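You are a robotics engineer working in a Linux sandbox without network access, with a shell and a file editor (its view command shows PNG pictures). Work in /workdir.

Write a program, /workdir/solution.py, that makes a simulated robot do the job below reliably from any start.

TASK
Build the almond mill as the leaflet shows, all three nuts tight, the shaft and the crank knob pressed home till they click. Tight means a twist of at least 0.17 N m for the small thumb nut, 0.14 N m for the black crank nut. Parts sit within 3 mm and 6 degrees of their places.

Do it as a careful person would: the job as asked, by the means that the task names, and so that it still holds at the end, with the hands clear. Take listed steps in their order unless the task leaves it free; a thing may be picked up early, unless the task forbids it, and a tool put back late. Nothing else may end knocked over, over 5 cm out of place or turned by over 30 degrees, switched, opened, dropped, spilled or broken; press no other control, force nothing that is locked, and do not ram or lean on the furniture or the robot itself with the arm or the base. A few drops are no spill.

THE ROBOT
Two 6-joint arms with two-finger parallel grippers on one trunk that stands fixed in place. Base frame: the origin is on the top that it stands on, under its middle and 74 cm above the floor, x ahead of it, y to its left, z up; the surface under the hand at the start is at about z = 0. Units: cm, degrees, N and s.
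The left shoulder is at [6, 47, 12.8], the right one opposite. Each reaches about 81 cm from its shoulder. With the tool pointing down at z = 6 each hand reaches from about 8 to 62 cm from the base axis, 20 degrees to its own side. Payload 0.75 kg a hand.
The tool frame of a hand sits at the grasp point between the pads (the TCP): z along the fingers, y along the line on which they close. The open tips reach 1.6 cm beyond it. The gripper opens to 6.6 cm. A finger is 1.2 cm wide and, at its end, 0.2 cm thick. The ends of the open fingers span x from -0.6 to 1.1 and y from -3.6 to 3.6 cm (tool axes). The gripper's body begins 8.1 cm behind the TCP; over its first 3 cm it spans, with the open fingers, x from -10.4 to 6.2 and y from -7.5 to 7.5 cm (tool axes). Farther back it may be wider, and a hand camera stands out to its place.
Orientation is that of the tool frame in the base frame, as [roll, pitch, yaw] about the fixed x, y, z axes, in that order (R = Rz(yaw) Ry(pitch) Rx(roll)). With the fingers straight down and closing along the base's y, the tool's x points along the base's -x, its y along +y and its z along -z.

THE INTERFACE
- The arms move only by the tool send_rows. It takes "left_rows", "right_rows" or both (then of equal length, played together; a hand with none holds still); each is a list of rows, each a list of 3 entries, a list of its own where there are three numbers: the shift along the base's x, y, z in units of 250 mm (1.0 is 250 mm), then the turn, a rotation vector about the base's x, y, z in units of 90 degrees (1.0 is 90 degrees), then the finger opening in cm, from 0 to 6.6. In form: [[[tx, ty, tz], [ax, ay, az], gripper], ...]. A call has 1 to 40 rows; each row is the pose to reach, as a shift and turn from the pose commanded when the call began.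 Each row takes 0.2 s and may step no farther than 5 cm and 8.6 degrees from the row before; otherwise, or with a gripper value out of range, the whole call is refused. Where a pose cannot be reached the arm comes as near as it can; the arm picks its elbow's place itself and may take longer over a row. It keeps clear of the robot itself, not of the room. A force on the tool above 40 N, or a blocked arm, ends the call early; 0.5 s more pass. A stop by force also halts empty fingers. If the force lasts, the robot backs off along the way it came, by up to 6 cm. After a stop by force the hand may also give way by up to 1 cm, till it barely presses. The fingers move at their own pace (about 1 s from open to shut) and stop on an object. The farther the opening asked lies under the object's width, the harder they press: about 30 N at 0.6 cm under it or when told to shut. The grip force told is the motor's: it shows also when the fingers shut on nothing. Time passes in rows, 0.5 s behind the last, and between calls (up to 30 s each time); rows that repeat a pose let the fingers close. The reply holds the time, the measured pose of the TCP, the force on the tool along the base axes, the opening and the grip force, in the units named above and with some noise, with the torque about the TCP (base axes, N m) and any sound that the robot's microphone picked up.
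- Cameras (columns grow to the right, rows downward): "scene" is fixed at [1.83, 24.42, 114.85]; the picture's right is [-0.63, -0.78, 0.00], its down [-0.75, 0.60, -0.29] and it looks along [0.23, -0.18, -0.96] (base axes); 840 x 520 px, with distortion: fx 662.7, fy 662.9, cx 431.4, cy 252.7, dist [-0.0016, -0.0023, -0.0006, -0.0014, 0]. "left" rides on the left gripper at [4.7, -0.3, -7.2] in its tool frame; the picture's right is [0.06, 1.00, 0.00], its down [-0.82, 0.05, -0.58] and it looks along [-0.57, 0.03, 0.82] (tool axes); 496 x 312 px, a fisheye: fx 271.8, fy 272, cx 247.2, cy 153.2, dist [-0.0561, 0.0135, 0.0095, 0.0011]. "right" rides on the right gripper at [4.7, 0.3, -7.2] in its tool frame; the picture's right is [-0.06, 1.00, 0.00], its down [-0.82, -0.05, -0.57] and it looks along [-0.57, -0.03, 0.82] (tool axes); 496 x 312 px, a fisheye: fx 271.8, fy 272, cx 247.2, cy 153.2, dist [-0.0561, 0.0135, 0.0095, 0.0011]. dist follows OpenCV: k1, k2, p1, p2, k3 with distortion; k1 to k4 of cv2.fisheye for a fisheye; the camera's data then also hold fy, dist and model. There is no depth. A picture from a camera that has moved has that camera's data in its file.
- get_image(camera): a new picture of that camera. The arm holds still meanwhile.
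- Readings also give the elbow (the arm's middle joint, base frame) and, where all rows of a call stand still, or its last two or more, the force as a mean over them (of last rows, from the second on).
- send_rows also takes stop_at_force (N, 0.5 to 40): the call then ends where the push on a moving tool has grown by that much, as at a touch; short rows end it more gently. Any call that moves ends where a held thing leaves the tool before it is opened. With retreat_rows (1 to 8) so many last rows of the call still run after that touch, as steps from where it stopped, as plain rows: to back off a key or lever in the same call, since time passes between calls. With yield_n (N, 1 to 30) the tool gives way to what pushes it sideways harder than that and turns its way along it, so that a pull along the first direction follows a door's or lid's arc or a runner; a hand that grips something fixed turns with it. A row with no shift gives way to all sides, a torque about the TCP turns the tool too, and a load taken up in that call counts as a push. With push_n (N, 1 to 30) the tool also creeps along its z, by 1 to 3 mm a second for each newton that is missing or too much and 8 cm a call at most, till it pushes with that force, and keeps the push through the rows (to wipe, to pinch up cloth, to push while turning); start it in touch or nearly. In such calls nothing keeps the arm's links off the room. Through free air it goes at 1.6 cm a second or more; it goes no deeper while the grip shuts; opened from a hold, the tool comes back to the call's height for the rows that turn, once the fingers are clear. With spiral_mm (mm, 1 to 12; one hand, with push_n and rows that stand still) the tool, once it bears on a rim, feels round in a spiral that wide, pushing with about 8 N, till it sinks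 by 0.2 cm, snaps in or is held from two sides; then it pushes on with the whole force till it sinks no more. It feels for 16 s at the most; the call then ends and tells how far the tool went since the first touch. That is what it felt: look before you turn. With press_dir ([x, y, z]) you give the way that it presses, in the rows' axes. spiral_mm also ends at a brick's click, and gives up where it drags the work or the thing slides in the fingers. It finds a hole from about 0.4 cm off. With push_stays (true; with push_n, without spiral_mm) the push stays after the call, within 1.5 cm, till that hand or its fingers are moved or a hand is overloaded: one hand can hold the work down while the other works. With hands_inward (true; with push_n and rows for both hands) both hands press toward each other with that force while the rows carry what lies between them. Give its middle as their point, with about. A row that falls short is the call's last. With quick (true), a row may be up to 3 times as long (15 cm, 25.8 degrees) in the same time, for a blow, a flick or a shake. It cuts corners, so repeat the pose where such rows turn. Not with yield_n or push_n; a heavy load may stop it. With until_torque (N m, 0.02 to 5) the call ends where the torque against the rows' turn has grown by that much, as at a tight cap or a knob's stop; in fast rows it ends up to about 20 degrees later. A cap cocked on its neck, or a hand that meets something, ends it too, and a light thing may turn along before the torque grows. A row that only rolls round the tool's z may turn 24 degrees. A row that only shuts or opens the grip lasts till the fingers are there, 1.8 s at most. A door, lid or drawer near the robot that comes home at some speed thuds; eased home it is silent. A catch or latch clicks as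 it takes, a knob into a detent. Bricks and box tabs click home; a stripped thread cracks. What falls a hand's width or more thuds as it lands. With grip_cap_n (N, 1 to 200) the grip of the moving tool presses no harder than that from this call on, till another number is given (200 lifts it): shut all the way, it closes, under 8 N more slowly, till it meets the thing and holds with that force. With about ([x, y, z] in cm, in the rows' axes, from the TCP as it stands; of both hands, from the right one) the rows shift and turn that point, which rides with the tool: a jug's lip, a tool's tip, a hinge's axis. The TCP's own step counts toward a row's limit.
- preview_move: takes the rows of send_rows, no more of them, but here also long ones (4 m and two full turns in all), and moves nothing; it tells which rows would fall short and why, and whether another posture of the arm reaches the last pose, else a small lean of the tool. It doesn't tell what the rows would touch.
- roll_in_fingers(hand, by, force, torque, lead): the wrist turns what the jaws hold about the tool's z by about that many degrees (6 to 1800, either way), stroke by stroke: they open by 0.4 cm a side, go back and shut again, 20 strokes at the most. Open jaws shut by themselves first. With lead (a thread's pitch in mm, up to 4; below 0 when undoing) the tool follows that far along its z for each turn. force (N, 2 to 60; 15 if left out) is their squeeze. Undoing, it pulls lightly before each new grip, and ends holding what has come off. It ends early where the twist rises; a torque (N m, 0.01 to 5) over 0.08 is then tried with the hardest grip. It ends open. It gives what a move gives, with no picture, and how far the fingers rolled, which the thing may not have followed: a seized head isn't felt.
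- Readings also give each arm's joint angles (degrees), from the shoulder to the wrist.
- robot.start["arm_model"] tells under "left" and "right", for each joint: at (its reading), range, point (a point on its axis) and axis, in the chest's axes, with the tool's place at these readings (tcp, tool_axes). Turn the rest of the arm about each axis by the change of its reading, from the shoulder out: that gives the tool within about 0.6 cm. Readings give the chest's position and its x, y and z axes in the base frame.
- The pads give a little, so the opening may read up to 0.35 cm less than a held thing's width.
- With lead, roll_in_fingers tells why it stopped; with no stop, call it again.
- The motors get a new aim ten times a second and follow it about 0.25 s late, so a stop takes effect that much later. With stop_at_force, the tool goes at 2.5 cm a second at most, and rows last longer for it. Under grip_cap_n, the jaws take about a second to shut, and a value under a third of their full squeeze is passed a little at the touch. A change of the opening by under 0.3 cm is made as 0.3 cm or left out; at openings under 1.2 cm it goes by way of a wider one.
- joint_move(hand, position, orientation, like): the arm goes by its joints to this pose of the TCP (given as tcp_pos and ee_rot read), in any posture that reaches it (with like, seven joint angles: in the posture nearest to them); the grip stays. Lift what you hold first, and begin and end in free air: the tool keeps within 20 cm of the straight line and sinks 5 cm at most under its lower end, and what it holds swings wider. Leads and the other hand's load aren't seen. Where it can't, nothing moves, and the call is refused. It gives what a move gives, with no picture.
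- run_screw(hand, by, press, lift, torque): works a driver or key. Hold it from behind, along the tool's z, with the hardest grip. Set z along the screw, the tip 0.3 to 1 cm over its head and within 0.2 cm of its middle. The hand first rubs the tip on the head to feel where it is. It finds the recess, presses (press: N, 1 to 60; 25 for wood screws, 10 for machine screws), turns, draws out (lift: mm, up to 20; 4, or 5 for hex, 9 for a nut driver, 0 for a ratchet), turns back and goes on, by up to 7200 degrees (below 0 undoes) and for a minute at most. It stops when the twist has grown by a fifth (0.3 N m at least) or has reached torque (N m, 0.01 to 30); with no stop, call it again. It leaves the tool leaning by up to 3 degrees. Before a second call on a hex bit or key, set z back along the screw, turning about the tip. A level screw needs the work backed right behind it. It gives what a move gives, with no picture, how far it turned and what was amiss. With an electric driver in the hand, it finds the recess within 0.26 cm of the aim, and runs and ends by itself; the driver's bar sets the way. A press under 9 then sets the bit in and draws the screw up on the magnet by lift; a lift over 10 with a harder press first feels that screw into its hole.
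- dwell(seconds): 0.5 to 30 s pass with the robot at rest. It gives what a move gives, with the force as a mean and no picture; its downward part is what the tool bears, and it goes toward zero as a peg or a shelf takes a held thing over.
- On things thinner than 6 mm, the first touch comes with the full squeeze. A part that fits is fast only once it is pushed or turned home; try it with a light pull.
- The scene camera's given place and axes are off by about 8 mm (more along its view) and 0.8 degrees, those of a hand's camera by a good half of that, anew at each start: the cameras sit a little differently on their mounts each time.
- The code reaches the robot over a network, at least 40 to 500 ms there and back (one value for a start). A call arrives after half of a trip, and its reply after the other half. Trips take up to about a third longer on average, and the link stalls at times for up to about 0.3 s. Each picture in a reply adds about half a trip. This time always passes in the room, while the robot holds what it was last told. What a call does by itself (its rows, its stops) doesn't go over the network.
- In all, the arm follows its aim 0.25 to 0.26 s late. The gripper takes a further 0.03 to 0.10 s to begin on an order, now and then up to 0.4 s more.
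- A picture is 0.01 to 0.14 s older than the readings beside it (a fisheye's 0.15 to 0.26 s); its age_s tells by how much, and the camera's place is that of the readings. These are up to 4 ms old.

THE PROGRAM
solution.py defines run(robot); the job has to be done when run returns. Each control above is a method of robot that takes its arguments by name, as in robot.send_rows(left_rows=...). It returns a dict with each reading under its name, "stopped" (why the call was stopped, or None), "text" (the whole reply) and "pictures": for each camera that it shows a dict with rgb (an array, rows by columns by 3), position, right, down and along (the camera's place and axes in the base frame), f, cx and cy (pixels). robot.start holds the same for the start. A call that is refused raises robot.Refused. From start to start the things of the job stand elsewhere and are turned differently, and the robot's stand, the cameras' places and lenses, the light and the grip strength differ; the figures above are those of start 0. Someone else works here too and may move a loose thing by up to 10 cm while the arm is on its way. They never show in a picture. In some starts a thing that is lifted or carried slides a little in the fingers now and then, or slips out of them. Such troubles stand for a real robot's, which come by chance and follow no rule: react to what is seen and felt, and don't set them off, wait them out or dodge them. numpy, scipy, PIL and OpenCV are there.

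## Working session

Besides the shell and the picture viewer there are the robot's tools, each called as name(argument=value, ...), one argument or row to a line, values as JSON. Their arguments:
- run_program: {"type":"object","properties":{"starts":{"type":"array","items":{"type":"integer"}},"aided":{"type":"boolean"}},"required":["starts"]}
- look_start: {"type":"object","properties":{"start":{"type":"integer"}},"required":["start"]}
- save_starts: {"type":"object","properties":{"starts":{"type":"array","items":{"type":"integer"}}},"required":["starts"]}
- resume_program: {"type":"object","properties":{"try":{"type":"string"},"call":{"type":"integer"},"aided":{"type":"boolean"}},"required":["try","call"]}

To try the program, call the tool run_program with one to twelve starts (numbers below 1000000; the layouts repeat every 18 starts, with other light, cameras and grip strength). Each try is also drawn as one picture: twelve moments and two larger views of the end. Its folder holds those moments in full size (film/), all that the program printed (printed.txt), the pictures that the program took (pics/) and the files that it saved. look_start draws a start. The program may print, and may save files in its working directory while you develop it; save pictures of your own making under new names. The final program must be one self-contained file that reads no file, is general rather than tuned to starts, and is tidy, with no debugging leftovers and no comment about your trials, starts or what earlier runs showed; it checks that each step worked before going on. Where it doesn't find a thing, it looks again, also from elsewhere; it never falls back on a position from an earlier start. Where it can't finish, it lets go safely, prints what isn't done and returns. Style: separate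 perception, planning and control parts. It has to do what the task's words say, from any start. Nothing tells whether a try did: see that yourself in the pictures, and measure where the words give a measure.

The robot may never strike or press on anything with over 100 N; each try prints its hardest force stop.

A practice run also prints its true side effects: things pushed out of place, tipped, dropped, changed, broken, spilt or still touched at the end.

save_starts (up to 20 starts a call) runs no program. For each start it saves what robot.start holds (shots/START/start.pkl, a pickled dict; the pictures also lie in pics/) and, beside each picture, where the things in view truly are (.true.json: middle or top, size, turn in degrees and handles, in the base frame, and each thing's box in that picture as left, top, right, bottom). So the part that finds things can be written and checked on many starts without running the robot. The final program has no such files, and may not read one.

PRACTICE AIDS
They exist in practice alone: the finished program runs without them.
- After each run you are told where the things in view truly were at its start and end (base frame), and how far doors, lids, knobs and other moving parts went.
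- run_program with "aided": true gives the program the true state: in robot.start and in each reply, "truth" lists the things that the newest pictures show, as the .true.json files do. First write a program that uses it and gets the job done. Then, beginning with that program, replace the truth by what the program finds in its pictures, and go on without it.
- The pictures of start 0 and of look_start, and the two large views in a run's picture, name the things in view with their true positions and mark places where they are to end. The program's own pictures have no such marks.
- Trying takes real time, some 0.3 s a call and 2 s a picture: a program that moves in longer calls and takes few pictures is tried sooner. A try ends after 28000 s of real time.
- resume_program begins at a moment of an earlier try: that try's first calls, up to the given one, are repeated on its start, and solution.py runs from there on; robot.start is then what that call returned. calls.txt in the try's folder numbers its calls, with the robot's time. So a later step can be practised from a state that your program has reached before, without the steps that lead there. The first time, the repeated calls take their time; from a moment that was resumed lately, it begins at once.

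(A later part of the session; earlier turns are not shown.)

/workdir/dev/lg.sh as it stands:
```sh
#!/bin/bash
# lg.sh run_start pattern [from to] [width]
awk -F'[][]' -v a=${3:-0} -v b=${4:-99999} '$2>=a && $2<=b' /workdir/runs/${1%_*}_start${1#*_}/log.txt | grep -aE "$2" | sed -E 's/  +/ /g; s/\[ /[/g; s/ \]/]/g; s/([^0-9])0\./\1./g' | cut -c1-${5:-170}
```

```bash
cd /workdir/dev; cat src/40_control.py src/18_leaflet.py src/17_parts.py
```

```text
# ======================================================================================
# CONTROL
# ======================================================================================

# Half the angle through which each joint's aim moves before its friction gives way.
JOINT_PLAY = np.array([0.28, 0.45, 0.3, 0.1, 0.03, 0.2])
# Degrees by which shoulder and elbow give way for each cm that the wrist lies out from them.
JOINT_SAG = 0.0215
# The share of a joint's shortfall that is made up for in its next move.
JOINT_LEARNING = np.array([0, 0.8, 0.8, 0.4, 0.4, 0.4])
# N m for each radian that a joint is kept from its aim.
JOINT_STIFFNESS = np.array([43, 265, 227, 78, 37, 10.4])


class Setback(Exception):
    """A step that did not work out."""


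class GiveUp(Exception):
    """A reason why the job cannot be finished."""


class Link:
    """The robot, with its newest readings."""

    def __init__(self, robot):
        self.robot, self.readings = robot, dict(robot.start)
        self.replies = []

    def call(self, control, **arguments):
        try:
            reply = getattr(self.robot, control)(**arguments)
        except self.robot.Refused as refusal:
            raise Setback(f"the robot refused {control}: {refusal}") from refusal
        self.readings.update(reply)
        self.replies.append(reply["text"])
        return reply

    def clicked_since(self, count):
        return any(line.startswith("heard") and ("snap" in line or "click" in line)
                   for text in self.replies[count:] for line in text.splitlines())


def lead_after(lead, step):
    """By how much the joints' aims have to lead them for a step."""
    return lead + np.clip(np.abs(step) / 0.12, 0, 1) * (np.sign(step) * JOINT_PLAY - lead)


class Arm:
    """Moves one hand to true poses, allowing for its calibration, its sag and its friction."""

    def __init__(self, link, hand):
        self.link, self.hand = link, hand
        start = link.readings
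        self.kinematics = Kinematics(start["arm_model"][hand], np.array(start["chest position"]))
        self.calibration = Calibration(self.kinematics)
        self.ordered_opening = WIDEST
        self.lead, self.bias = np.zeros(6), np.zeros(6)
        self.order, self.anchored = self._order_for(self.angles), False

    def _reading(self, name):
        return np.array(self.link.readings[f"{self.hand}_{name}"], float)

    @property
    def opening(self):
        return float(self._reading("gripper_width"))

    @property
    def force(self):
        return self._reading("wrist_force")

    @property
    def torque(self):
        return float(self._reading("ft_torque")[2])

    @property
    def read_angles(self):
        return self.kinematics.angles(self._reading("joint angles"))

    @property
    def read_tool(self):
        return make_pose(self._reading("tcp_pos"),
                         self.kinematics.forward(self.read_angles)[:3, :3])

    @property
    def tool(self):
        return self.calibration.correction(self.read_angles) @ self.read_tool

    @property
    def angles(self):
        return self.angles_for(self.tool)

    def angles_for(self, pose):
        angles = self.kinematics.solve(pose)
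        if angles is None:
            raise Setback(f"a pose lies beyond the {self.hand} arm's reach")
        return angles

    def look(self):
        picture = self.link.call("get_image", camera=self.hand)["pictures"][self.hand]
        return View(picture, self.calibration, self.read_angles, self.read_tool, self.opening)

    def _order_for(self, aim):
        """The angles to command so that joints without friction would rest at the aim."""
        arm = self.kinematics
        fore = arm.fore * np.sin(np.radians(aim[1] + aim[2]))
        upper = arm.upper * np.sin(np.radians(aim[1] + arm.crook))
        sag = JOINT_SAG * np.array([0, upper + fore, fore, 0, 0, 0])
        return aim + self.bias - sag - self.calibration.joints

    @property
    def aim(self):
        angles = self.angles
        return angles + self.order - self._order_for(angles)

    def anchor(self):
        """Commands the present pose outright, so that rows start from a known one."""
        pose = self.kinematics.forward(self.order)
        self.link.call("joint_move", hand=self.hand, position=pose[:3, 3].tolist(),
                       orientation=Rotation.from_matrix(pose[:3, :3]).as_euler("xyz", True).tolist(),
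                       like=self._reading("joint angles").tolist())
        self.anchored = True

    def _send(self, orders, **options):
        """Sends a row for each set of joint orders."""
        forward = self.kinematics.forward
        for start in range(0, len(orders), 40):
            origin, batch = forward(self.order), orders[start:start + 40]
            rows = [[((pose[:3, 3] - origin[:3, 3]) / 25).tolist(),
                     (rotation_between(origin, pose) / 90).tolist(), self.ordered_opening]
                    for pose in map(forward, batch)]
            reply = self.link.call("send_rows", **{f"{self.hand}_rows": rows}, **options)
            self.order = batch[-1]
            if reply["stopped"]:
                self.lead = np.zeros(6)
                self.order, self.anchored = self._order_for(self.angles), False
                raise Setback(f"the {self.hand} arm was stopped: {reply['stopped']}")

    def play(self, aims, touching=False, **options):
        """Moves the joints' aims. In free air, what they fall short by is made up for next time."""
        before, steps = self.angles, np.diff([self.aim, *aims], axis=0)
        self._send([self._order_for(aim) for aim in aims], **options)
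        for step in steps:
            self.lead = np.clip(self.lead + step, -JOINT_PLAY, JOINT_PLAY)
        lag = aims[-1] - self.angles
        stuck = np.abs(self.angles - before) < 0.25
        self.lead[stuck] = np.clip(lag, -JOINT_PLAY, JOINT_PLAY)[stuck]
        if not touching:
            self.learn(lag - self.lead)

    def learn(self, shortfall):
        self.bias = np.clip(self.bias + JOINT_LEARNING * shortfall, -3, 3)

    def stay(self, rows=1, **options):
        self.play([self.aim] * rows, **options)

    def past_friction(self, path):
        """Aims with which the joints follow a path of angles even where they turn back."""
        aims, lead = [], self.lead
        for angles, step in zip(path, np.diff([self.angles, *path], axis=0)):
            lead = lead_after(lead, step)
            aims.append(angles + lead)
        return aims

    def follow(self, way, pace=3.8, swing=7.5, rest=0, **options):
        """Moves along poses by at most pace cm and swing degrees a row, easing in and out."""
        way = [self.tool, *way]
        rows = [max(norm(b[:3, 3] - a[:3, 3]) / pace, norm(rotation_between(a, b)) / swing, 1e-6)
                for a, b in zip(way, way[1:])]
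        marks = np.r_[0, np.cumsum(rows)]
        steps = np.ones(int(np.ceil(marks[-1])))
        if marks[-1] * pace > 3:
            steps = np.r_[0.4, steps, 0.5, 0.2]
        spots = np.interp(np.cumsum(steps) / steps.sum() * marks[-1], marks, np.arange(len(way)))
        legs = np.minimum(spots.astype(int), len(way) - 2)
        path = [self.angles_for(blend(way[leg], way[leg + 1], spot - leg))
                for leg, spot in zip(legs, spots)]
        aims = self.past_friction(path)
        self.play(aims + aims[-1:] * rest, **options)

    def move(self, target, pace=1.5, rest=1, **options):
        self.follow([target], pace, 5, rest, **options)

    def give(self, angles):
        """Degrees by which the joints' aims lead them for each N that the pads push down."""
        forward = self.kinematics.forward
        sinking = [apply(forward(angles), PAD)[2] - apply(forward(angles + nudge), PAD)[2]
                   for nudge in 0.01 * np.eye(6)]
        return np.degrees(np.array(sinking) / 100 / np.radians(0.01) / JOINT_STIFFNESS)

    def strain(self, angles, force):
        """Aims for the joints with which the pads push down by a force at these angles."""
        lead = force * self.give(angles)
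        return angles + lead + np.clip(lead / 0.1, -1, 1) * JOINT_PLAY

    def roll(self, twist_angle, pace=22.0, **options):
        """Turns the last joint alone to an angle."""
        aim = self.aim
        count = int(np.ceil(abs(twist_angle - aim[5]) / pace + 1e-6))
        self.play([np.r_[aim[:5], angle] for angle in
                          np.linspace(aim[5], twist_angle, count + 1)[1:]], touching=True, **options)

    def set_opening(self, opening, **options):
        self.ordered_opening = float(np.clip(opening, 0, WIDEST))
        self.stay(2, touching=True, **options)

@dataclass(frozen=True, eq=False)
class Step:
    """One step of the leaflet: a part, the part that guides it, and its seat in that one's axes.

    entry: the height above the seat at which the close fit begins.
    rise: the height above the seat at which the part is clear of the mill.
    """

    kind: Kind
    guide: Kind
    seat: np.ndarray
    entry: float
    rise: float
    clicks: bool = False
    torque: float = 0.0


def _on_shaft(kind, height, torque=0.0):
    entry = SHAFT.shape.height - height
    return Step(kind, SHAFT, shift(z=height), entry, entry, torque=torque)


LEAFLET = [
    Step(PANEL, BASE, upright((0, 5.3, 1.6)), 5.0, 5.0),
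    Step(PANEL, BASE, upright((5.3, 0, 1.6), 90), 5.0, 5.0),
    Step(PANEL, BASE, upright((-5.3, 0, 1.6), 90), 5.0, 5.0),
    Step(DRAWER, BASE, shift(0, -0.75, 1.6), 5.0, 5.0),
    Step(DECK, BASE, shift(z=6.6), 2.4, 2.4),
    Step(THUMB_NUT, DECK, shift(5.5, 5.5, 1.0), 1.4, 1.4, torque=0.17),
    Step(THUMB_NUT, DECK, shift(-5.5, -5.5, 1.0), 1.4, 1.4, torque=0.17),
    Step(SHAFT, DECK, shift(z=0.35), 1.25, 2.0, clicks=True),
    _on_shaft(CONE, 1.25),
    Step(RING, DECK, shift(z=1.0), 1.2, 10.9),
    _on_shaft(WORM, 3.35),
    Step(HOPPER, DECK, shift(z=2.2), 1.0, 9.7),
    Step(BRIDGE, SHAFT, shift(z=6.05), 4.9, 5.5),
    _on_shaft(BUSH, 6.55),
    _on_shaft(CRANK, 8.05),
    _on_shaft(SPACER, 9.25),
    _on_shaft(CRANK_NUT, 10.05, torque=0.14),
    Step(KNOB, CRANK, shift(6.95, 0, 0.7), 1.55, 1.55, clicks=True),
]


@dataclass(frozen=True)
class Grip:
    """A way to hold a part: where the pads meet it, and how the tool stands there."""

    point: tuple
    width: float
    yaw: float = 0.0
    lean: float = 0.0
    spare: float = 1.6

    @property
    def opening(self):
        return min(WIDEST, self.width + self.spare)

    def tool(self, tilt):
        """The tool's pose in the part's axes, tilted about the line on which it closes."""
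        sink = 0.6 * np.cos(np.radians(tilt)) + 0.55 * abs(np.sin(np.radians(tilt))) - 0.6
        return (shift(*self.point) @ turn_z(self.yaw) @ turn_x(self.lean) @ shift(z=sink)
                @ turn_y(-tilt) @ DOWN @ shift(*-PAD))


@dataclass(frozen=True)
class Kind:
    """A kind of thing. period: the turn after which it looks the same; 0 if it is round."""

    name: str
    look: tuple
    shape: Shape
    period: float = 0
    grips: tuple = ()


def _base_shape():
    front = [(4.3, 4.3), (4.84, 4.3), (4.84, 4.78), (5.76, 4.78), (5.76, 4.3), (6.3, 4.3),
             (6.3, 6.3), (4.3, 6.3)]
    back = front + [(4.3, 5.76), (4.78, 5.76), (4.78, 4.84), (4.3, 4.84)]
    posts = [Prism(np.array(back if y > 0 else front) * (x, y), 1.6, 6.6)
             for x in (-1, 1) for y in (-1, 1)]
    studs = [Lathe([(0, 6.6), (0.29, 6.6), (0.29, 8.85), (0, 8.85)], a, a) for a in (-5.5, 5.5)]
    return Shape(block(-7.72, 7.72, -7.72, 7.72, 0.35, 1.6), *posts, *studs)


def _drawer_shape():
    walls = [(-4.1, -4.7), (-3.6, -4.7), (-3.6, 5.0), (3.6, 5.0), (3.6, -4.7), (4.1, -4.7),
             (4.1, 5.5), (-4.1, 5.5)]
    return Shape(Prism(walls, 0, 4.0), block(-4.1, 4.1, -5.5, -4.7, 0, 4.7),
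                 block(-3.6, 3.6, -4.7, 5.0, 0, 0.5))


def _flanged(bore, neck, neck_height, radius, height):
    return Shape(Lathe([(bore, 0), (neck, 0), (neck, neck_height), (radius, neck_height),
                        (radius, height), (bore, height)]))


def _tube(bore, radius, bottom, top):
    return Lathe([(bore, bottom), (radius, bottom), (radius, top), (bore, top)])


def _both_ways(point, width, yaw=0.0, lean=0.0, spare=1.6):
    return Grip(point, width, yaw, lean, spare), Grip(point, width, yaw + 180, -lean, spare)


# Looks from above: how much lighter, redder and yellower than the table.
BLACK, SILVER, GREEN = (-0.6, 0, -0.04), (0.1, 0, -0.02), (-0.5, -0.33, 0)
BRASS, COPPER = (-0.28, 0.18, 0.65), (-0.3, 0.33, 0.45)
BEECH, WALNUT = (-0.4, 0.24, 0.35), (-0.85, 0.2, 0.18)

BASE = Kind("mill base", BLACK, _base_shape(), 360)
PANEL = Kind("side panel", BEECH, Shape(block(-4.7, 4.7, -0.4, 0.4, 0, 5.0)), 180,
             _both_ways((0, 0, 3.8), 0.8, spare=1.3))
DRAWER = Kind("meal drawer", BEECH, _drawer_shape(), 360, _both_ways((0, -5.1, 3.8), 0.8))
DECK = Kind("green deck plate", GREEN,
            Shape(block(-6.7, 6.7, -6.7, 6.7, 0, 1.0,
                        [(5.5, 5.5, 0.33), (-5.5, -5.5, 0.33), (0, 0, 1.85)]),
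                  _tube(2.36, 2.89, 1.0, 2.2), _tube(0.42, 0.86, 1.0, 1.6)), 180,
            (Grip((0, 0, 1.8), 5.8, -45),))
THUMB_NUT = Kind("small thumb nut", BRASS, _flanged(0.3, 0.6, 0.58, 1.23, 1.5),
                 grips=(Grip((-0.2, 0, 1.0), 2.5),))
SHAFT = Kind("mill shaft", SILVER, Shape(Lathe([(0, 0), (0.39, 0), (0.39, 11.3), (0.28, 11.5), (0, 11.5)])),
             grips=(Grip((0, 0, 4.5), 0.8, spare=2.0),))
CONE = Kind("cone burr", BLACK,
            Shape(Lathe([(0.44, 0), (1.4, 0), (0.9, 1.2), (0.9, 2.1), (0.44, 2.1)])),
            grips=(Grip((0, 0, 1.9), 1.8),))
RING = Kind("ring burr", BLACK, Shape(_tube(1.73, 2.28, 0, 2.2)), grips=(Grip((0, 0, 1.95), 4.6),))
WORM = Kind("feed worm", SILVER,
            Shape(Lathe([(0.44, 0.05), (1.0, 0.05), (1.0, 2.0), (0.85, 2.2), (0.44, 2.2)])),
            grips=(Grip((0, 0, 1.4), 2.0),))
HOPPER = Kind("copper hopper", COPPER,
              Shape(Lathe([(2.37, 0), (2.68, 0), (2.68, 1.37), (4.6, 4.22), (4.6, 4.8),
                           (4.23, 4.8), (4.23, 4.28), (2.37, 1.41)])),
              grips=_both_ways((0, 4.42, 4.7), 0.37))
BRIDGE = Kind("black bridge", BLACK,
              Shape(block(-5.27, 5.27, -1.2, 1.2, 0.58, 1.3, [(0, 0, 0.75)]),
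                    block(-5.27, -4.78, -1.2, 1.2, 0, 0.58), block(4.78, 5.27, -1.2, 1.2, 0, 0.58)),
              180, (Grip((0, 0, 1.05), 2.4),))
BUSH = Kind("brass bush", BRASS, _flanged(0.42, 0.68, 0.8, 1.18, 1.5), grips=(Grip((0, 0, 1.5), 2.4),))
CRANK = Kind("mill crank", SILVER,
             Shape(_tube(0.43, 1.14, 0, 1.17), block(0.9, 7.75, -0.7, 0.7, 0, 0.68),
                   Lathe([(0, 0.68), (0.34, 0.68), (0.34, 2.25), (0, 2.25)], 6.95)),
             360, _both_ways((2.3, 0, 0.75), 1.4))
SPACER = Kind("copper spacer", COPPER, Shape(_tube(0.47, 1.08, 0, 0.8)), grips=(Grip((0, 0, 0.75), 2.2),))
CRANK_NUT = Kind("black crank nut", BLACK, _flanged(0.4, 0.78, 0.58, 1.38, 1.45),
                 grips=(Grip((-0.2, 0, 1.0), 2.8),))
KNOB = Kind("crank knob", WALNUT,
            Shape(Lathe([(0, 0), (1.07, 0), (1.07, 1.6), (1.38, 2.07), (1.38, 3.08), (0.9, 3.6),
                         (0, 3.6)])),
            grips=(Grip((0, 0, 2.55), 2.8),))
RACK = Kind("panel rack", BEECH,
            Shape(*(block(-3.5, 3.5, a, b, 0, 1.4)
                    for a, b in ((-5.6, -4.53), (-3.47, -0.53), (0.53, 3.47), (4.53, 5.6)))), 180)
HOLDER = Kind("shaft holder", BEECH, Shape(_tube(0.48, 1.89, 0, 2.6)))
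PEG = Kind("peg rest", BEECH, Shape(Lathe([(0, 0), (1.6, 0), (1.6, 0.4), (0.33, 0.4), (0.33, 1.15),
                                    (0, 1.15)])))
MAST = Kind("robot's mast", BLACK, Shape(_tube(0, 5.0, 0, 7), _tube(0, 3.5, 7, 60)))
STAND = Kind("arm's stand", BLACK, Shape(_tube(0, 10.3, 0, 2), _tube(0, 6.5, 2, 18)))

# Rests are found together with the parts that stand in them.
FULL_RACK = Kind("rack of panels", BEECH,
                 Shape(*RACK.shape.solids,
                       *(block(-4.7, 4.7, y - 0.4, y + 0.4, 0.4, 5.4) for y in (-4, 0, 4))), 180)
FULL_HOLDER = Kind("shaft in its holder", BEECH,
                   Shape(*HOLDER.shape.solids, _tube(0, 0.39, 0.4, 11.8)))
CONTENTS = {FULL_RACK: [(RACK, shift())] + [(PANEL, shift(0, y, 0.4)) for y in (-4, 0, 4)],
            FULL_HOLDER: [(HOLDER, shift()), (SHAFT, shift(z=0.4))]}


@dataclass(eq=False)
class Thing:
    """A thing on the table, where it was last seen."""

    kind: Kind
    pose: np.ndarray
    fitted: bool = False

    @property
    def body(self):
        return self.kind.shape, self.pose
```

```bash
cd /workdir/dev; ./lg.sh 026_38 '^\[[0-9]+\] [A-Z=]' 0 9999 190 | head -120
```

```text
[40] MISSING [] 18
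[45] BASE [.71, .681] [34.39 10.05 4.64] yaw -89.5 tilt .1 ([34.6, 10.0, 4.5], -90.0, 0)
[45] CHECKPOINT 0 cpu 38 06:27:59
[45] CHECKPOINT 1 cpu 38 06:27:59
[45] CHECKPOINT 2 cpu 38 06:27:59
[45] CHECKPOINT 3 cpu 38 06:27:59
[45] CHECKPOINT 4 cpu 38 06:27:59
[45] ===== green deck plate left cost .2 tilt 0 spot False
[49] TRACK mill base sup .82 1426 [-.01 . -.02] [.19 -.14 .01] [34.37 10.04 4.62] yaw -89.5 tilt .3 ([34.6, 10.0, 4.5], -90.0, 0)
[49] MOUTH sup .79 1091 [-. -. -.01]
[51] SEEN green deck plate sup .86 [.07 .01 .] [30.5 42.52 1.14] yaw 41.2 tilt .1 ([30.9, 42.5, 1.1], 41.0, 0)
[56] NEAR sup .75 [-. -.02 .04]
[59] GRIPPED green deck plate w 5.57 sup .73 954 moved [-.01 .01 -.] d [-.02 .01 -.08] rot [-.12 -.22 -.48]
[62] HELD green deck plate w 5.57 sup [.6 .68 .68] 955 same [-. .01 -.] slid -.07 swung -.7 [34.13 10.27 12.13] yaw -89.2 tilt .7 ([34.4, 10.3, 12.2], -90.0, 1)
[68] TAP 0 False h .45 [.05 .15 .18]
[75] TAP 1 True h -.46 [.03 .06 .18]
[76] HELD green deck plate w 5.57 sup [.71 .71 .7] 957 same [. .01 -.] slid -.02 swung .1 [34.42 9.99 9.66] yaw -89.3 tilt .4 ([34.7, 10.0, 9.7], -90.0, 0)
[83] BOTTOM [.11 .06 .18 -.03]
[89] TRACK mill base sup .70 74 [-.04 .01 -.06] [-.01 -.01 .1] [34.33 10.05 4.56] yaw -89.4 tilt .3 ([34.6, 10.0, 4.5], -90.0, 0)
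[89] PLACED green deck plate sup .71 1054 [.11 .09 .06] [.25 -.12 -.14] [34.32 10.04 7.66] yaw -89.4 tilt .3 ([34.7, 9.9, 7.7], -90.0, 0)
[89] CHECKPOINT 5 cpu 41 06:29:08
[89] CHECKPOINT 6 cpu 41 06:29:08
[89] CHECKPOINT 7 cpu 41 06:29:08
[89] ===== mill shaft left cost 3.7 tilt 25 spot False
[93] TRACK green deck plate sup .79 551 [.13 -.08 .03] [-.01 -.07 -.06] [34.45 9.96 7.69] yaw -89.4 tilt .3 ([34.7, 9.9, 7.7], -90.0, 0)
[93] MOUTH sup .55 53 [.02 -.02 -.]
[95] SEEN mill shaft sup .67 [-.12 .08 -.] [47.41 -3.29 6.19] yaw -.0 tilt .0 None
[100] NEAR sup .71 [.04 -.02 -.06]
[103] GRIPPED mill shaft w .69 sup .67 155 moved [-.08 -.09 .04] d [-.08 -.04 .42] rot [.12 .07 -.03]
[106] HELD mill shaft w .69 sup [.69 .68 .81] 207 same [-. .04 -.] slid -.01 swung -1.4 [34.71 9.8 17.34] yaw -14.5 tilt 1.6 ([34.9, 9.8, 17.3], -104.0, 1)
[113] TAP 0 True h -.54 [.04 -.05 .06]
[116] BOTTOM [.17 -.12 .06 .16]
[122] PRESS True
[128] TRACK green deck plate sup .76 559 [-.02 .06 .02] [-.03 -.01 -.21] [34.43 10.02 7.71] yaw -89.6 tilt .3 ([34.6, 10.0, 7.7], -90.0, 0)
[128] PLACED mill shaft sup .65 237 [-. .02 .07] [-.11 -.14 -.] [34.41 10. 12.71] yaw -89.6 tilt .3 None
[128] CHECKPOINT 8 cpu 42 06:29:56
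[128] CHECKPOINT 9 cpu 42 06:29:56
[128] CHECKPOINT 10 cpu 42 06:29:56
[128] CHECKPOINT 11 cpu 42 06:29:56
[128] ===== copper hopper right cost .0 tilt 0 spot [14. -6.]
[131] SEEN copper hopper sup .86 [-.02 -.06 -.] [45.54 -16.32 2.42] yaw .0 tilt .0 ([45.5, -16.3, 2.4], -90.0, 0)
[136] NEAR sup .75 [.06 .06 -.06]
[139] GRIPPED copper hopper w .27 sup .69 471 moved [-.01 .03 -.] d [-.14 .04 .08] rot [-.18 -.23 -.17]
[142] HELD copper hopper w .27 sup [.69 .72 .68] 467 same [-.01 -.11 .03] slid .18 swung -.2 [14.05 -5.88 5.35] yaw 45.1 tilt .5 ([14.1, -5.8, 5.1], -45.0, 2)
[149] ===== copper hopper left cost .1 tilt 0 spot False
[154] TRACK green deck plate sup .78 536 [-.03 .01 -.03] [-.01 .01 .05] [34.4 10.04 7.69] yaw -89.6 tilt .3 ([34.6, 10.0, 7.7], -90.0, 0)
[154] MOUTH sup .72 329 [.01 . -.]
[156] SEEN copper hopper sup .78 [.07 -.01 -.] [14.07 -6.01 2.4] yaw 45.0 tilt .0 ([14.1, -6.0, 2.4], -47.0, 0)
[162] NEAR sup .83 [-.01 -.07 -.13]
[165] GRIPPED copper hopper w .3 sup .82 368 moved [.28 -.01 .] d [. .02 .26] rot [-.16 -.41 -.13]
[168] HELD copper hopper w .3 sup [.78 .79 .78] 367 same [-.01 .03 .01] slid .10 swung -.0 [34.72 10.09 23.27] yaw 90.6 tilt .6 ([35.0, 10.1, 23.2], -5.0, 1)
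[174] TAP 0 False h .84 [-.07 -.04 .]
[176] TAP 1 False h .91 [-.12 -.06 -.1]
[178] TAP 2 False h 1.02 [-.08 -.15 -.02]
[180] TAP 3 False h 1.13 [-.02 .02 -.1]
[182] TAP 4 False h 1.17 [-.17 -.06 .01]
[185] TAP 5 False h 1.02 [.02 -.12 -.13]
[187] TAP 6 False h 1.29 [-.1 -.03 -.09]
[188] HELD copper hopper w .3 sup [.64 .68 .64] 349 same [-.03 .05 .02] slid .14 swung -.4 [34.44 9.98 13.46] yaw 90.7 tilt 1.0 ([34.6, 10.0, 13.4], -5.0, 1)
[195] TAP 7 True h -.55 [-.17 -.24 -.01]
[196] HELD copper hopper w .3 sup [.57 .69 .56] 350 same [-.03 .05 .02] slid .15 swung -.3 [34.64 9.86 11.47] yaw 90.6 tilt .4 ([34.9, 9.9, 11.5], -5.0, 1)
[205] TAP 8 True h -.67 [.13 .1 -.06]
[206] HELD copper hopper w .3 sup [.72 .72 .72] 351 same [-.01 .01 .01] slid .00 swung .0 [34.32 10.15 11.5] yaw 90.4 tilt .5 ([34.5, 10.2, 11.6], -5.0, 1)
[209] BOTTOM [.1 .05 -.06 -.17]
[215] TRACK green deck plate sup .74 368 [-.01 -.03 .04] [.02 .01 .08] [34.39 10.01 7.73] yaw -89.5 tilt .3 ([34.6, 10.0, 7.7], -90.0, 0)
[215] PLACED copper hopper sup .79 520 [-.19 -.05 .06] [.85 .21 .] [34.38 10. 11.23] yaw -89.5 tilt .3 ([34.6, 10.1, 11.2], -5.0, 0)
[215] CHECKPOINT 12 cpu 46 06:31:51
[215] ===== black bridge right cost .1 tilt 0 spot [16. -6.]
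[218] SEEN black bridge sup .65 [.03 .13 .] [23.89 -7.44 .64] yaw 97.5 tilt .0 ([23.9, -7.5, .7], 97.0, 0)
[223] NEAR sup .70 [.03 -.04 .12]
[226] GRIPPED black bridge w 2.34 sup .74 267 moved [. .07 .] d [-.02 -.01 -.24] rot [.33 -.2 -.01]
[229] HELD black bridge w 2.34 sup [.84 .83 .84] 263 same [. -. .] slid .02 swung .1 [16.01 -5.9 3.38] yaw 97.8 tilt .1 ([16.0, -5.8, 3.2], 97.0, 0)
[236] ===== black bridge left cost .1 tilt 0 spot False
[241] TRACK green deck plate sup .73 436 [-.02 .04 .01] [.02 .03 -.03] [34.37 10.05 7.74] yaw -89.5 tilt .3 ([34.6, 10.0, 7.7], -90.0, 0)
[241] MOUTH sup .68 89 [.01 .03 .]
[243] SEEN black bridge sup .72 [-.02 .01 -.] [15.98 -5.99 .65] yaw 98.1 tilt .0 ([16.1, -5.9, .7], 97.0, 0)
[248] NEAR sup .75 [.02 -.04 -.15]
[251] GRIPPED black bridge w 2.37 sup .71 209 moved [-.08 -.06 -.] d [-.23 -.01 .31] rot [-.08 -.16 .37]
[254] HELD black bridge w 2.37 sup [.84 .91 .84] 209 same [. .01 .] slid .03 swung .2 [34.43 10.16 21.71] yaw 90.5 tilt .4 ([34.7, 10.3, 21.7], 90.0, 1)
[258] TAP 0 False h .03 [.03 -.02 .04]
[260] TAP 1 False h -.03 [.03 -.05 -.06]
[262] TAP 2 False h -.10 [. -.18 -.04]
[264] TAP 3 False h .17 [. .01 -.06]
[266] TAP 4 False h .23 [-.09 -.04 -.07]
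[268] TAP 5 False h .32 [.14 -.02 -.04]
[272] TAP 6 False h .00 [.02 .07 -.07]
[273] HELD black bridge w 2.37 sup [.86 .85 .86] 209 same [. -. -.] slid -.01 swung -.1 [34.28 10.05 18.6] yaw 90.4 tilt .3 ([34.5, 10.1, 18.6], 90.0, 0)
[281] TAP 7 True h -.54 [-.11 -.13 -.06]
[282] HELD black bridge w 2.37 sup [.84 .84 .84] 209 same [. .01 .] slid .00 swung .1 [34.49 9.93 18.05] yaw 90.4 tilt .1 ([34.8, 10.0, 18.1], 90.0, 0)
[291] JIG [-.11 -.22 .04 .03]
[291] BOTTOM [-.11 -.22 .04 .03]
[297] TRACK green deck plate sup .62 277 [-. .02 .03] [.01 .03 -.08] [34.37 10.07 7.77] yaw -89.6 tilt .3 ([34.6, 10.0, 7.7], -90.0, 0)
[297] PLACED black bridge sup .87 189 [-.01 .2 .23] [.45 .15 .04] [34.35 10.04 13.72] yaw -89.6 tilt .3 ([34.8, 10.0, 13.8], 90.0, 0)
[297] CHECKPOINT 13 cpu 50 06:35:00
[297] ===== brass bush right cost .0 tilt 0 spot [22. -4.]
[300] SEEN brass bush sup .63 [.03 -.01 .] [39.74 -4.34 .76] yaw -.0 tilt .0 ([39.8, -4.4, .8], -17.0, 0)
[300] RIVAL small thumb nut .58
[306] NEAR sup .72 [-.03 -. .05]
[309] GRIPPED brass bush w 2.13 sup .71 102 moved [-.06 -.02 -.] d [-.22 -.01 -.25] rot [-.23 -.58 .05]
[312] HELD brass bush w 2.13 sup [.78 .8 .79] 102 same [. -. .] slid .03 swung .4 [21.89 -3.85 3.94] yaw 30.2 tilt .3 ([21.9, -3.8, 3.8], 5.0, 0)
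[319] ===== brass bush left cost .0 tilt 0 spot False
[324] TRACK green deck plate sup .73 255 [.02 -.06 -.06] [.02 .01 .1] [34.39 10.01 7.71] yaw -89.5 tilt .3 ([34.6, 10.0, 7.7], -90.0, 0)
[324] MOUTH sup .66 38 [.03 . .]
[326] SEEN brass bush sup .53 [-.07 .01 .] [21.93 -3.99 .75] yaw 30.0 tilt .0 ([22.1, -3.9, .8], 5.0, 0)
[326] RIVAL small thumb nut .53
[331] NEAR sup .74 [.03 -. -.1]
[334] GRIPPED brass bush w 2.24 sup .75 96 moved [.03 -.09 .] d [.11 .01 .28] rot [-.25 .25 -.09]
[337] HELD brass bush w 2.24 sup [.69 .71 .75] 96 same [-. .01 -.] slid -.03 swung -2.5 [34.63 9.9 21.43] yaw 45.7 tilt 2.2 ([34.9, 9.9, 21.4], 21.0, 0)
[342] TAP 0 True h -.64 [-.06 -.05 -.19]
[348] JIG [.03 .07 -.34 .81]
[350] JIG [-.03 .21 -.43 .67]
[352] JIG [.07 .18 .08 .59]
[354] JIG [-.02 .13 -.21 .44]
[354] BOTTOM [-.02 .13 -.21 .44]
[355] STUCK ([34.6, 10.0, 14.7], 6.0, 2)
[356] SETBACK the brass bush does not go in
[358] HELD brass bush w 2.13 sup [.18 .55 .73] 92 same [-. . -.] slid -.17 swung -7.7 [21.69 -4.25 4.17] yaw 29.6 tilt 7.9 ([21.8, -4.2, 4.3], -10.0, 1)
[367] ===== brass bush left cost .0 tilt 0 spot False
[371] TRACK green deck plate sup .78 251 [-.07 -.01 .01] [.01 .02 .23] [34.32 10. 7.71] yaw -89.3 tilt .3 ([34.6, 10.0, 7.7], -90.0, 0)
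[371] MOUTH sup .64 38 [.02 .03 .]
```

```bash
cd /workdir/dev; ./lg.sh 026_38 '^\[[0-9]+\] [A-Z=]' 372 9999 170 | grep -v -E 'TRACK|CHECKP|NEAR' | head -100
```

```text
[373] SEEN brass bush sup .65 [.02 -.02 -.] [22.02 -4.02 .75] yaw 30.0 tilt .0 ([22.1, -4.0, .8], -7.0, 0)
[373] RIVAL small thumb nut .65
[381] GRIPPED brass bush w 2.13 sup .76 90 moved [-.03 -.05 -.] d [-.11 . -.02] rot [.11 -.27 -.19]
[384] HELD brass bush w 2.11 sup [.7 .75 .78] 91 same [-. .01 -.] slid -.05 swung -4.3 [34.9 9.88 21.75] yaw 46.1 tilt 4.5 ([35.1, 9.9, 21.8], 8.0, 1)
[389] TAP 0 False h -.04 [.02 .13 -.1]
[391] TAP 1 False h -.01 [.05 -.05 .11]
[393] TAP 2 False h -.07 [.05 -.19 .23]
[395] TAP 3 False h -.01 [.08 -.03 .24]
[397] TAP 4 False h -.10 [-.09 -.12 .18]
[399] TAP 5 False h .08 [.1 -.19 .15]
[401] TAP 6 False h .26 [-.01 .03 .02]
[402] HELD brass bush w 2.11 sup [.76 .8 .76] 91 same [. . .] slid .05 swung 3.1 [34.27 9.99 19.48] yaw 45.7 tilt .6 ([34.5, 10.1, 19.5], 8.0, 4)
[406] TAP 7 False h .22 [-.03 -.15 .01]
[408] TAP 8 False h .25 [.17 .01 .17]
[410] TAP 9 False h .39 [-.09 .06 .11]
[412] TAP 10 False h .54 [.03 -.2 .16]
[414] TAP 11 False h .86 [.15 .09 .2]
[416] TAP 12 False h 1.05 [-.11 -.13 .11]
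[419] TAP 13 False h .92 [.29 -.04 .17]
[420] HELD brass bush w 2.11 sup [.76 .79 .73] 90 same [. -. .] slid .03 swung 1.9 [34.51 10.15 20.13] yaw 45.9 tilt 1.7 ([34.8, 10.2, 20.2], 8.0, 4)
[428] TAP 14 False h -.06 [-.1 .24 -.11]
[431] TAP 15 False h -.37 [-.05 -.1 -.1]
[433] TAP 16 False h -.19 [.05 .05 -.14]
[435] TAP 17 False h -.11 [-.22 .05 -.23]
[437] TAP 18 False h -.22 [.06 -.22 -.21]
[440] TAP 19 True h -.51 [-.02 .03 -.07]
[446] BOTTOM [.02 .02 -.21 .19]
[452] PLACED brass bush sup .76 111 [-.02 .03 .3] [-.57 -.36 -.01] [34.27 10.02 14.25] yaw -89.3 tilt .3 ([34.5, 10.0, 14.5], 7.0, 0)
[452] ===== mill crank right cost .1 tilt 0 spot [13.85 -8.51]
[455] SEEN mill crank sup .52 [.12 .13 .] [14.99 -19.91 1.13] yaw 49.3 tilt .0 ([14.8, -19.8, 1.1], 49.0, 0)
[463] GRIPPED mill crank w 1.54 sup .55 356 moved [-.05 .04 -.] d [-.05 -.04 -.13] rot [.05 -.17 -.9]
[466] HELD mill crank w 1.54 sup [.41 .43 .48] 354 same [-. -.01 -.] slid -.04 swung -2.9 [15.85 -6.18 3.99] yaw 49.5 tilt 2.6 ([15.9, -6.1, 3.8], 48.0, 0)
[474] ===== mill crank left cost .4 tilt 0 spot False
[479] MOUTH sup .59 62 [.01 .05 .]
[481] SEEN mill crank sup .61 [-.01 -.06 .] [16.01 -6.07 1.13] yaw 49.0 tilt .0 ([16.1, -5.9, 1.1], 48.0, 0)
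[489] GRIPPED mill crank w 1.54 sup .57 319 moved [-.01 -.11 .] d [.01 -. -.01] rot [.02 .5 -.71]
[492] HELD mill crank w 1.54 sup [.46 .52 .5] 324 same [-. -.02 -.] slid -.17 swung -2.4 [34.66 6.64 21.81] yaw -89.1 tilt .6 ([34.9, 6.7, 21.7], -90.0, 0)
[500] TAP 0 False h -.14 [-. -. .04]
[504] TAP 1 False h -.45 [-.01 -.05 -.05]
[507] TAP 2 True h -.58 [.02 -.09 .04]
[508] HELD mill crank w 1.54 sup [.53 .53 .51] 316 same [. -.02 .] slid .05 swung -3.3 [34.22 6.72 19.] yaw -89.4 tilt .7 ([34.5, 6.8, 18.9], -91.0, 1)
[513] BOTTOM [.01 -.02 .04 .23]
[519] PLACED mill crank sup .67 341 [.07 -.11 -.24] [1.78 1.85 -.35] [34.31 6.71 16.16] yaw -89.4 tilt .3 ([34.5, 6.7, 16.1], -91.0, 5)
[519] ===== copper spacer left cost .0 tilt 0 spot False
[523] MOUTH sup .56 39 [. .05 .]
[525] SEEN copper spacer sup .46 [.04 -.04 -.] [9.74 8.17 .4] yaw -.0 tilt .0 ([9.9, 8.4, .4], 90.0, 0)
[525] SETBACK the copper spacer is not where it should be
[531] FOUND copper spacer [9.73 8.24 .4] yaw -.0 tilt .0 ([9.9, 8.4, .4], 90.0, 0)
[531] ===== copper spacer left cost .0 tilt 0 spot False
[535] MOUTH sup .46 39 [.01 .01 .]
[537] SEEN copper spacer sup .50 [.02 -.05 .] [9.75 8.18 .4] yaw -.0 tilt .0 ([9.9, 8.4, .4], 90.0, 0)
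[537] SETBACK the copper spacer is not where it should be
[539] SKIPPED copper spacer
[539] ===== black crank nut left cost .0 tilt 0 spot False
[543] MOUTH sup .46 41 [.03 -.01 .]
[545] SEEN black crank nut sup .44 [. -.05 -.] [19.5 26.95 .71] yaw -.0 tilt .0 None
[545] RIVAL cone burr .47
[545] SETBACK the black crank nut is not where it should be
[551] FOUND black crank nut [19.53 26.99 .71] yaw -.0 tilt .0 None
[551] ===== black crank nut left cost .0 tilt 0 spot False
[555] MOUTH sup .50 40 [.03 -. -.]
[557] SEEN black crank nut sup .65 [-.03 -.01 -.] [19.5 26.98 .71] yaw -.0 tilt .0 None
[557] RIVAL cone burr .56
[565] GRIPPED black crank nut w 2.69 sup .58 137 moved [.05 -.02 -.] d [-.03 -. -.02] rot [.37 .02 .06]
[568] HELD black crank nut w 2.69 sup [.57 .65 .56] 141 same [-. . -.] slid -.05 swung .7 [34.19 10. 21.75] yaw .6 tilt .5 None
[572] TAP 0 False h -.02 [-.03 .01 .06]
[574] TAP 1 False h .05 [-. .07 .07]
[576] TAP 2 False h .15 [-.06 . .06]
[578] TAP 3 False h .19 [. .11 -.02]
[580] TAP 4 False h .26 [-.07 .09 -.04]
[582] TAP 5 False h .35 [.1 -.04 -.02]
[584] TAP 6 False h .53 [-. .06 -.02]
[585] HELD black crank nut w 2.69 sup [.68 .67 .65] 138 same [. .01 .] slid .03 swung 1.9 [34.3 10.03 19.73] yaw .7 tilt .6 None
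[590] TAP 7 False h .38 [.04 -.15 .07]
[592] TAP 8 False h .26 [.1 -.04 .09]
[594] TAP 9 False h .18 [-.1 -. -.03]
[597] TAP 10 False h -.08 [.05 -.16 -.03]
[600] TAP 11 False h -.33 [-.01 .1 -.08]
[602] TAP 12 False h -.12 [-.09 -.13 .09]
[604] TAP 13 False h -.05 [.2 -.18 .03]
[605] HELD black crank nut w 2.69 sup [.58 .61 .61] 139 same [. . .] slid .05 swung 1.4 [34.49 9.78 19.15] yaw .7 tilt 1.5 None
[610] TAP 14 False h .63 [-.21 .24 .03]
[613] TAP 15 False h .37 [-.15 .01 .02]
[617] TAP 16 False h -.07 [.08 .19 .05]
[619] TAP 17 False h -.13 [-.14 .16 .12]
[621] TAP 18 False h -.01 [.14 -.08 .13]
[623] TAP 19 False h .06 [-.06 .35 .16]
[625] TAP 20 False h .23 [-.13 -.07 .12]
[626] HELD black crank nut w 2.69 sup [.59 .62 .63] 139 same [. . .] slid .05 swung 2.2 [34.17 9.9 19.42] yaw .8 tilt 1.2 None
[630] TAP 21 False h .04 [.23 -.06 -.05]
[633] TAP 22 False h -.17 [-.13 .08 -.08]
[635] TAP 23 False h -.05 [.09 -.23 -.08]
[637] TAP 24 False h -.02 [.21 .05 -.13]
[639] TAP 25 False h .03 [-.09 -.17 -.07]
[641] TAP 26 False h .07 [.25 -.13 -.04]
[643] TAP 27 False h .10 [-.04 .18 -.03]
[644] SETBACK the black crank nut does not go in
[646] HELD black crank nut w 2.69 sup [.69 .66 .74] 139 same [. . .] slid .03 swung 2.0 [17.88 5.91 4.13] yaw -15.1 tilt .7 None
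[656] SKIPPED black crank nut
[656] ===== crank knob left cost 2.2 tilt -15 spot False
```

```bash
cd /workdir/dev; for s in 19 21 40; do echo == $s; ./lg.sh 026_$s '^\[[0-9]+\] [A-Z=]' 60 9999 170 | grep -v -E 'CHECKP|NEAR' | awk '/= mill shaft/{f=1} f' | head -32; done
```

```text
== 19
[83] ===== mill shaft left cost 3.5 tilt 25 spot False
[87] TRACK green deck plate sup .79 666 [-.01 -.06 .07] [-.06 -.01 -.24] [28.02 13.16 7.6] yaw -73.9 tilt .3 ([27.8, 12.8, 7.7], 105.0, 0)
[87] MOUTH sup .46 75 [-.02 -.02 -.]
[89] SEEN mill shaft sup .64 [-.11 .17 -.] [47.96 -2.52 6.1] yaw -.0 tilt .1 None
[98] GRIPPED mill shaft w .67 sup .75 130 moved [-.01 -.08 .] d [-.23 -.04 .09] rot [.14 -.03 -.28]
[101] HELD mill shaft w .67 sup [.63 .64 .64] 182 same [. .03 .] slid 1.17 swung 7.0 [28.12 13. 17.12] yaw -14.0 tilt .5 None
[106] TAP 0 False h .61 [.14 -.14 -.06]
[108] TAP 1 False h .60 [.13 -.12 -.04]
[110] TAP 2 False h .60 [.11 -.14 .22]
[112] TAP 3 False h .59 [.16 -.14 -.16]
[114] TAP 4 False h .59 [.15 -.2 .06]
[116] TAP 5 False h .58 [.07 -.12 -.07]
[118] TAP 6 False h .58 [.01 -.07 .07]
[119] HELD mill shaft w .67 sup [.54 .54 .81] 184 same [-. .01 -.] slid .91 swung 9.2 [28.14 13. 14.38] yaw -13.5 tilt 9.0 None
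[125] TAP 7 False h .57 [.06 -.22 -.01]
[127] TAP 8 False h .53 [.11 -.2 -.25]
[129] TAP 9 False h .55 [.07 -.16 -.04]
[131] TAP 10 False h .54 [.14 -.24 -.17]
[133] TAP 11 False h .53 [.14 -.16 -.56]
[135] TAP 12 False h .55 [.08 -.14 -.02]
[137] TAP 13 False h .52 [.22 -.21 -.12]
[138] HELD mill shaft w .67 sup [.52 .47 .68] 187 same [. .01 -.] slid .87 swung 8.6 [28.2 12.84 14.33] yaw -13.7 tilt 7.7 None
[144] TAP 14 False h .50 [.06 -.27 -.51]
[146] TAP 15 False h .53 [.08 -.26 -.03]
[148] TAP 16 False h .51 [.17 -.21 -.14]
[150] TAP 17 False h .51 [-.01 -.2 -.13]
[152] TAP 18 False h .50 [.13 -.28 -.48]
[154] TAP 19 False h .49 [.08 -.14 -.29]
[156] TAP 20 False h .48 [.03 -.21 -.03]
[157] HELD mill shaft w .67 sup [.38 .35 .39] 187 same [. .01 -.] slid .51 swung 12.1 [27.9 12.97 14.33] yaw -14.1 tilt 1.2 None
[162] TAP 21 False h .49 [.14 -.14 -.24]
[164] TAP 22 False h .47 [. -.15 -.48]
== 21
[85] ===== mill shaft left cost 4.2 tilt 25 spot False
[89] TRACK green deck plate sup .79 645 [-.08 -.08 .06] [-.02 -.04 .09] [30.84 4.31 7.52] yaw -161.7 tilt .3 ([30.9, 4.2, 7.7], -162.0, 0)
[89] MOUTH sup .52 75 [.21 -.32 -.]
[91] SEEN mill shaft sup .63 [.03 -.08 -.] [42.61 -8.2 6.05] yaw -.0 tilt .0 ([42.6, -8.5, 6.1], -90.0, 0)
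[99] GRIPPED mill shaft w .69 sup .86 129 moved [.06 -.03 -.03] d [-.25 -.02 -.26] rot [-.31 -.41 .11]
[102] HELD mill shaft w .69 sup [.69 .9 .85] 183 same [-. .01 .] slid -.45 swung -4.7 [31.06 4.09 18.45] yaw 3.1 tilt .9 None
[107] TAP 0 False h .41 [-.08 -.08 .05]
[109] TAP 1 False h .42 [-.02 -.06 .14]
[111] TAP 2 False h .42 [-.03 -.21 -.27]
[113] TAP 3 False h .42 [.07 -.04 .01]
[115] TAP 4 False h .41 [-.03 -.12 .01]
[117] TAP 5 False h .40 [.12 -.13 -.12]
[119] TAP 6 False h .41 [.05 -.05 .04]
[120] HELD mill shaft w .69 sup [.72 .64 .65] 183 same [. -. .] slid 1.12 swung 15.4 [31.09 3.93 14.18] yaw 3.4 tilt .1 None
[125] TAP 7 False h .43 [-.04 -.14 .24]
[127] TAP 8 False h .40 [.02 .06 -.15]
[130] TAP 9 False h .30 [-.16 .13 .16]
[132] TAP 10 False h .42 [.04 -.08 .29]
[135] TAP 11 False h .27 [-.06 .25 -.01]
[137] TAP 12 False h .40 [-.2 . .19]
[139] TAP 13 False h .39 [.15 .07 .11]
[140] HELD mill shaft w .69 sup [.7 .82 .83] 184 same [-. -.01 .] slid .23 swung 2.2 [31.18 4. 14.16] yaw 3.5 tilt 2.0 None
[145] TAP 14 False h .39 [-.01 -.08 .02]
[147] TAP 15 False h .37 [.07 -.27 .25]
[149] TAP 16 False h .38 [.17 -.09 .06]
[151] TAP 17 False h .39 [.05 -.02 .15]
[153] TAP 18 False h .39 [.19 -.23 -.01]
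[155] TAP 19 False h .35 [.13 -.03 .01]
[157] TAP 20 False h .37 [.03 -.33 .29]
[158] HELD mill shaft w .69 sup [.76 .77 .78] 184 same [. . .] slid 1.27 swung 2.9 [31.1 3.71 14.14] yaw 3.6 tilt .5 None
[164] TAP 21 False h .52 [.14 .07 -.06]
[167] TAP 22 False h .24 [-.13 .12 -.]
== 40
[91] ===== mill shaft left cost 4.5 tilt 35 spot False
[95] TRACK green deck plate sup .77 571 [.1 -.1 .11] [-.03 -.05 .04] [27.85 5.65 7.8] yaw -87.9 tilt .0 ([27.9, 5.6, 7.7], -88.0, 0)
[95] MOUTH sup .50 54 [-.03 . -.]
[97] SEEN mill shaft sup .50 [-.13 .23 .] [42.5 -8.22 6.11] yaw -.0 tilt .1 ([42.6, -8.5, 6.1], -90.0, 0)
[97] SETBACK the mill shaft is not where it should be
[108] SETBACK the left arm was stopped: stopped in row 26 (left hand): the force on the tool passed its limit at 46 N (the readings are from after the stop); the commande
[110] SKIPPED mill shaft
[110] GIVEUP skip
```

```bash
cd /workdir/dev; ./lg.sh 026_38 '^\[[0-9]+\] [A-Z=]' 656 9999 170 | grep -v -E 'TRACK|CHECKP|NEAR' | head -20
```

```text
[656] SKIPPED black crank nut
[656] ===== crank knob left cost 2.2 tilt -15 spot False
[660] MOUTH sup .57 120 [-.23 .06 -.]
[662] SEEN crank knob sup .82 [.05 -.09 .] [10.67 27.2 1.79] yaw -.0 tilt .0 None
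[671] GRIPPED crank knob w 2.66 sup .77 150 moved [-.01 -.05 -.] d [-.04 . -.15] rot [-.04 .03 -.09]
[674] HELD crank knob w 2.66 sup [.85 .85 .85] 151 same [-. .02 -.] slid -.04 swung -.3 [33.97 3.06 21.61] yaw 150.2 tilt .2 None
[678] TAP 0 False h -.03 [.12 -.03 -.04]
[680] TAP 1 False h .32 [-.06 .04 .08]
[682] TAP 2 False h .77 [.07 -.13 .06]
[684] TAP 3 False h 1.40 [-.01 -. -.07]
[686] TAP 4 False h 1.67 [-.12 .01 .17]
[688] TAP 5 False h 1.87 [.16 -.12 .01]
[690] TAP 6 False h 2.42 [-.01 .12 .18]
[691] HELD crank knob w 2.66 sup [.81 .81 .81] 150 same [-. .01 -.] slid -.06 swung .3 [34.1 3.03 21.31] yaw 150.7 tilt 1.9 None
[696] TAP 7 False h -.21 [-.26 .05 -.03]
[699] TAP 8 False h -.30 [-.07 .14 .02]
[701] TAP 9 False h -.13 [-.37 .27 .04]
[704] TAP 10 False h -.27 [-.1 -.05 -.09]
[707] TAP 11 True h -.56 [-.13 .22 .09]
[710] JIG [-.2 .15 .24 .13]
```

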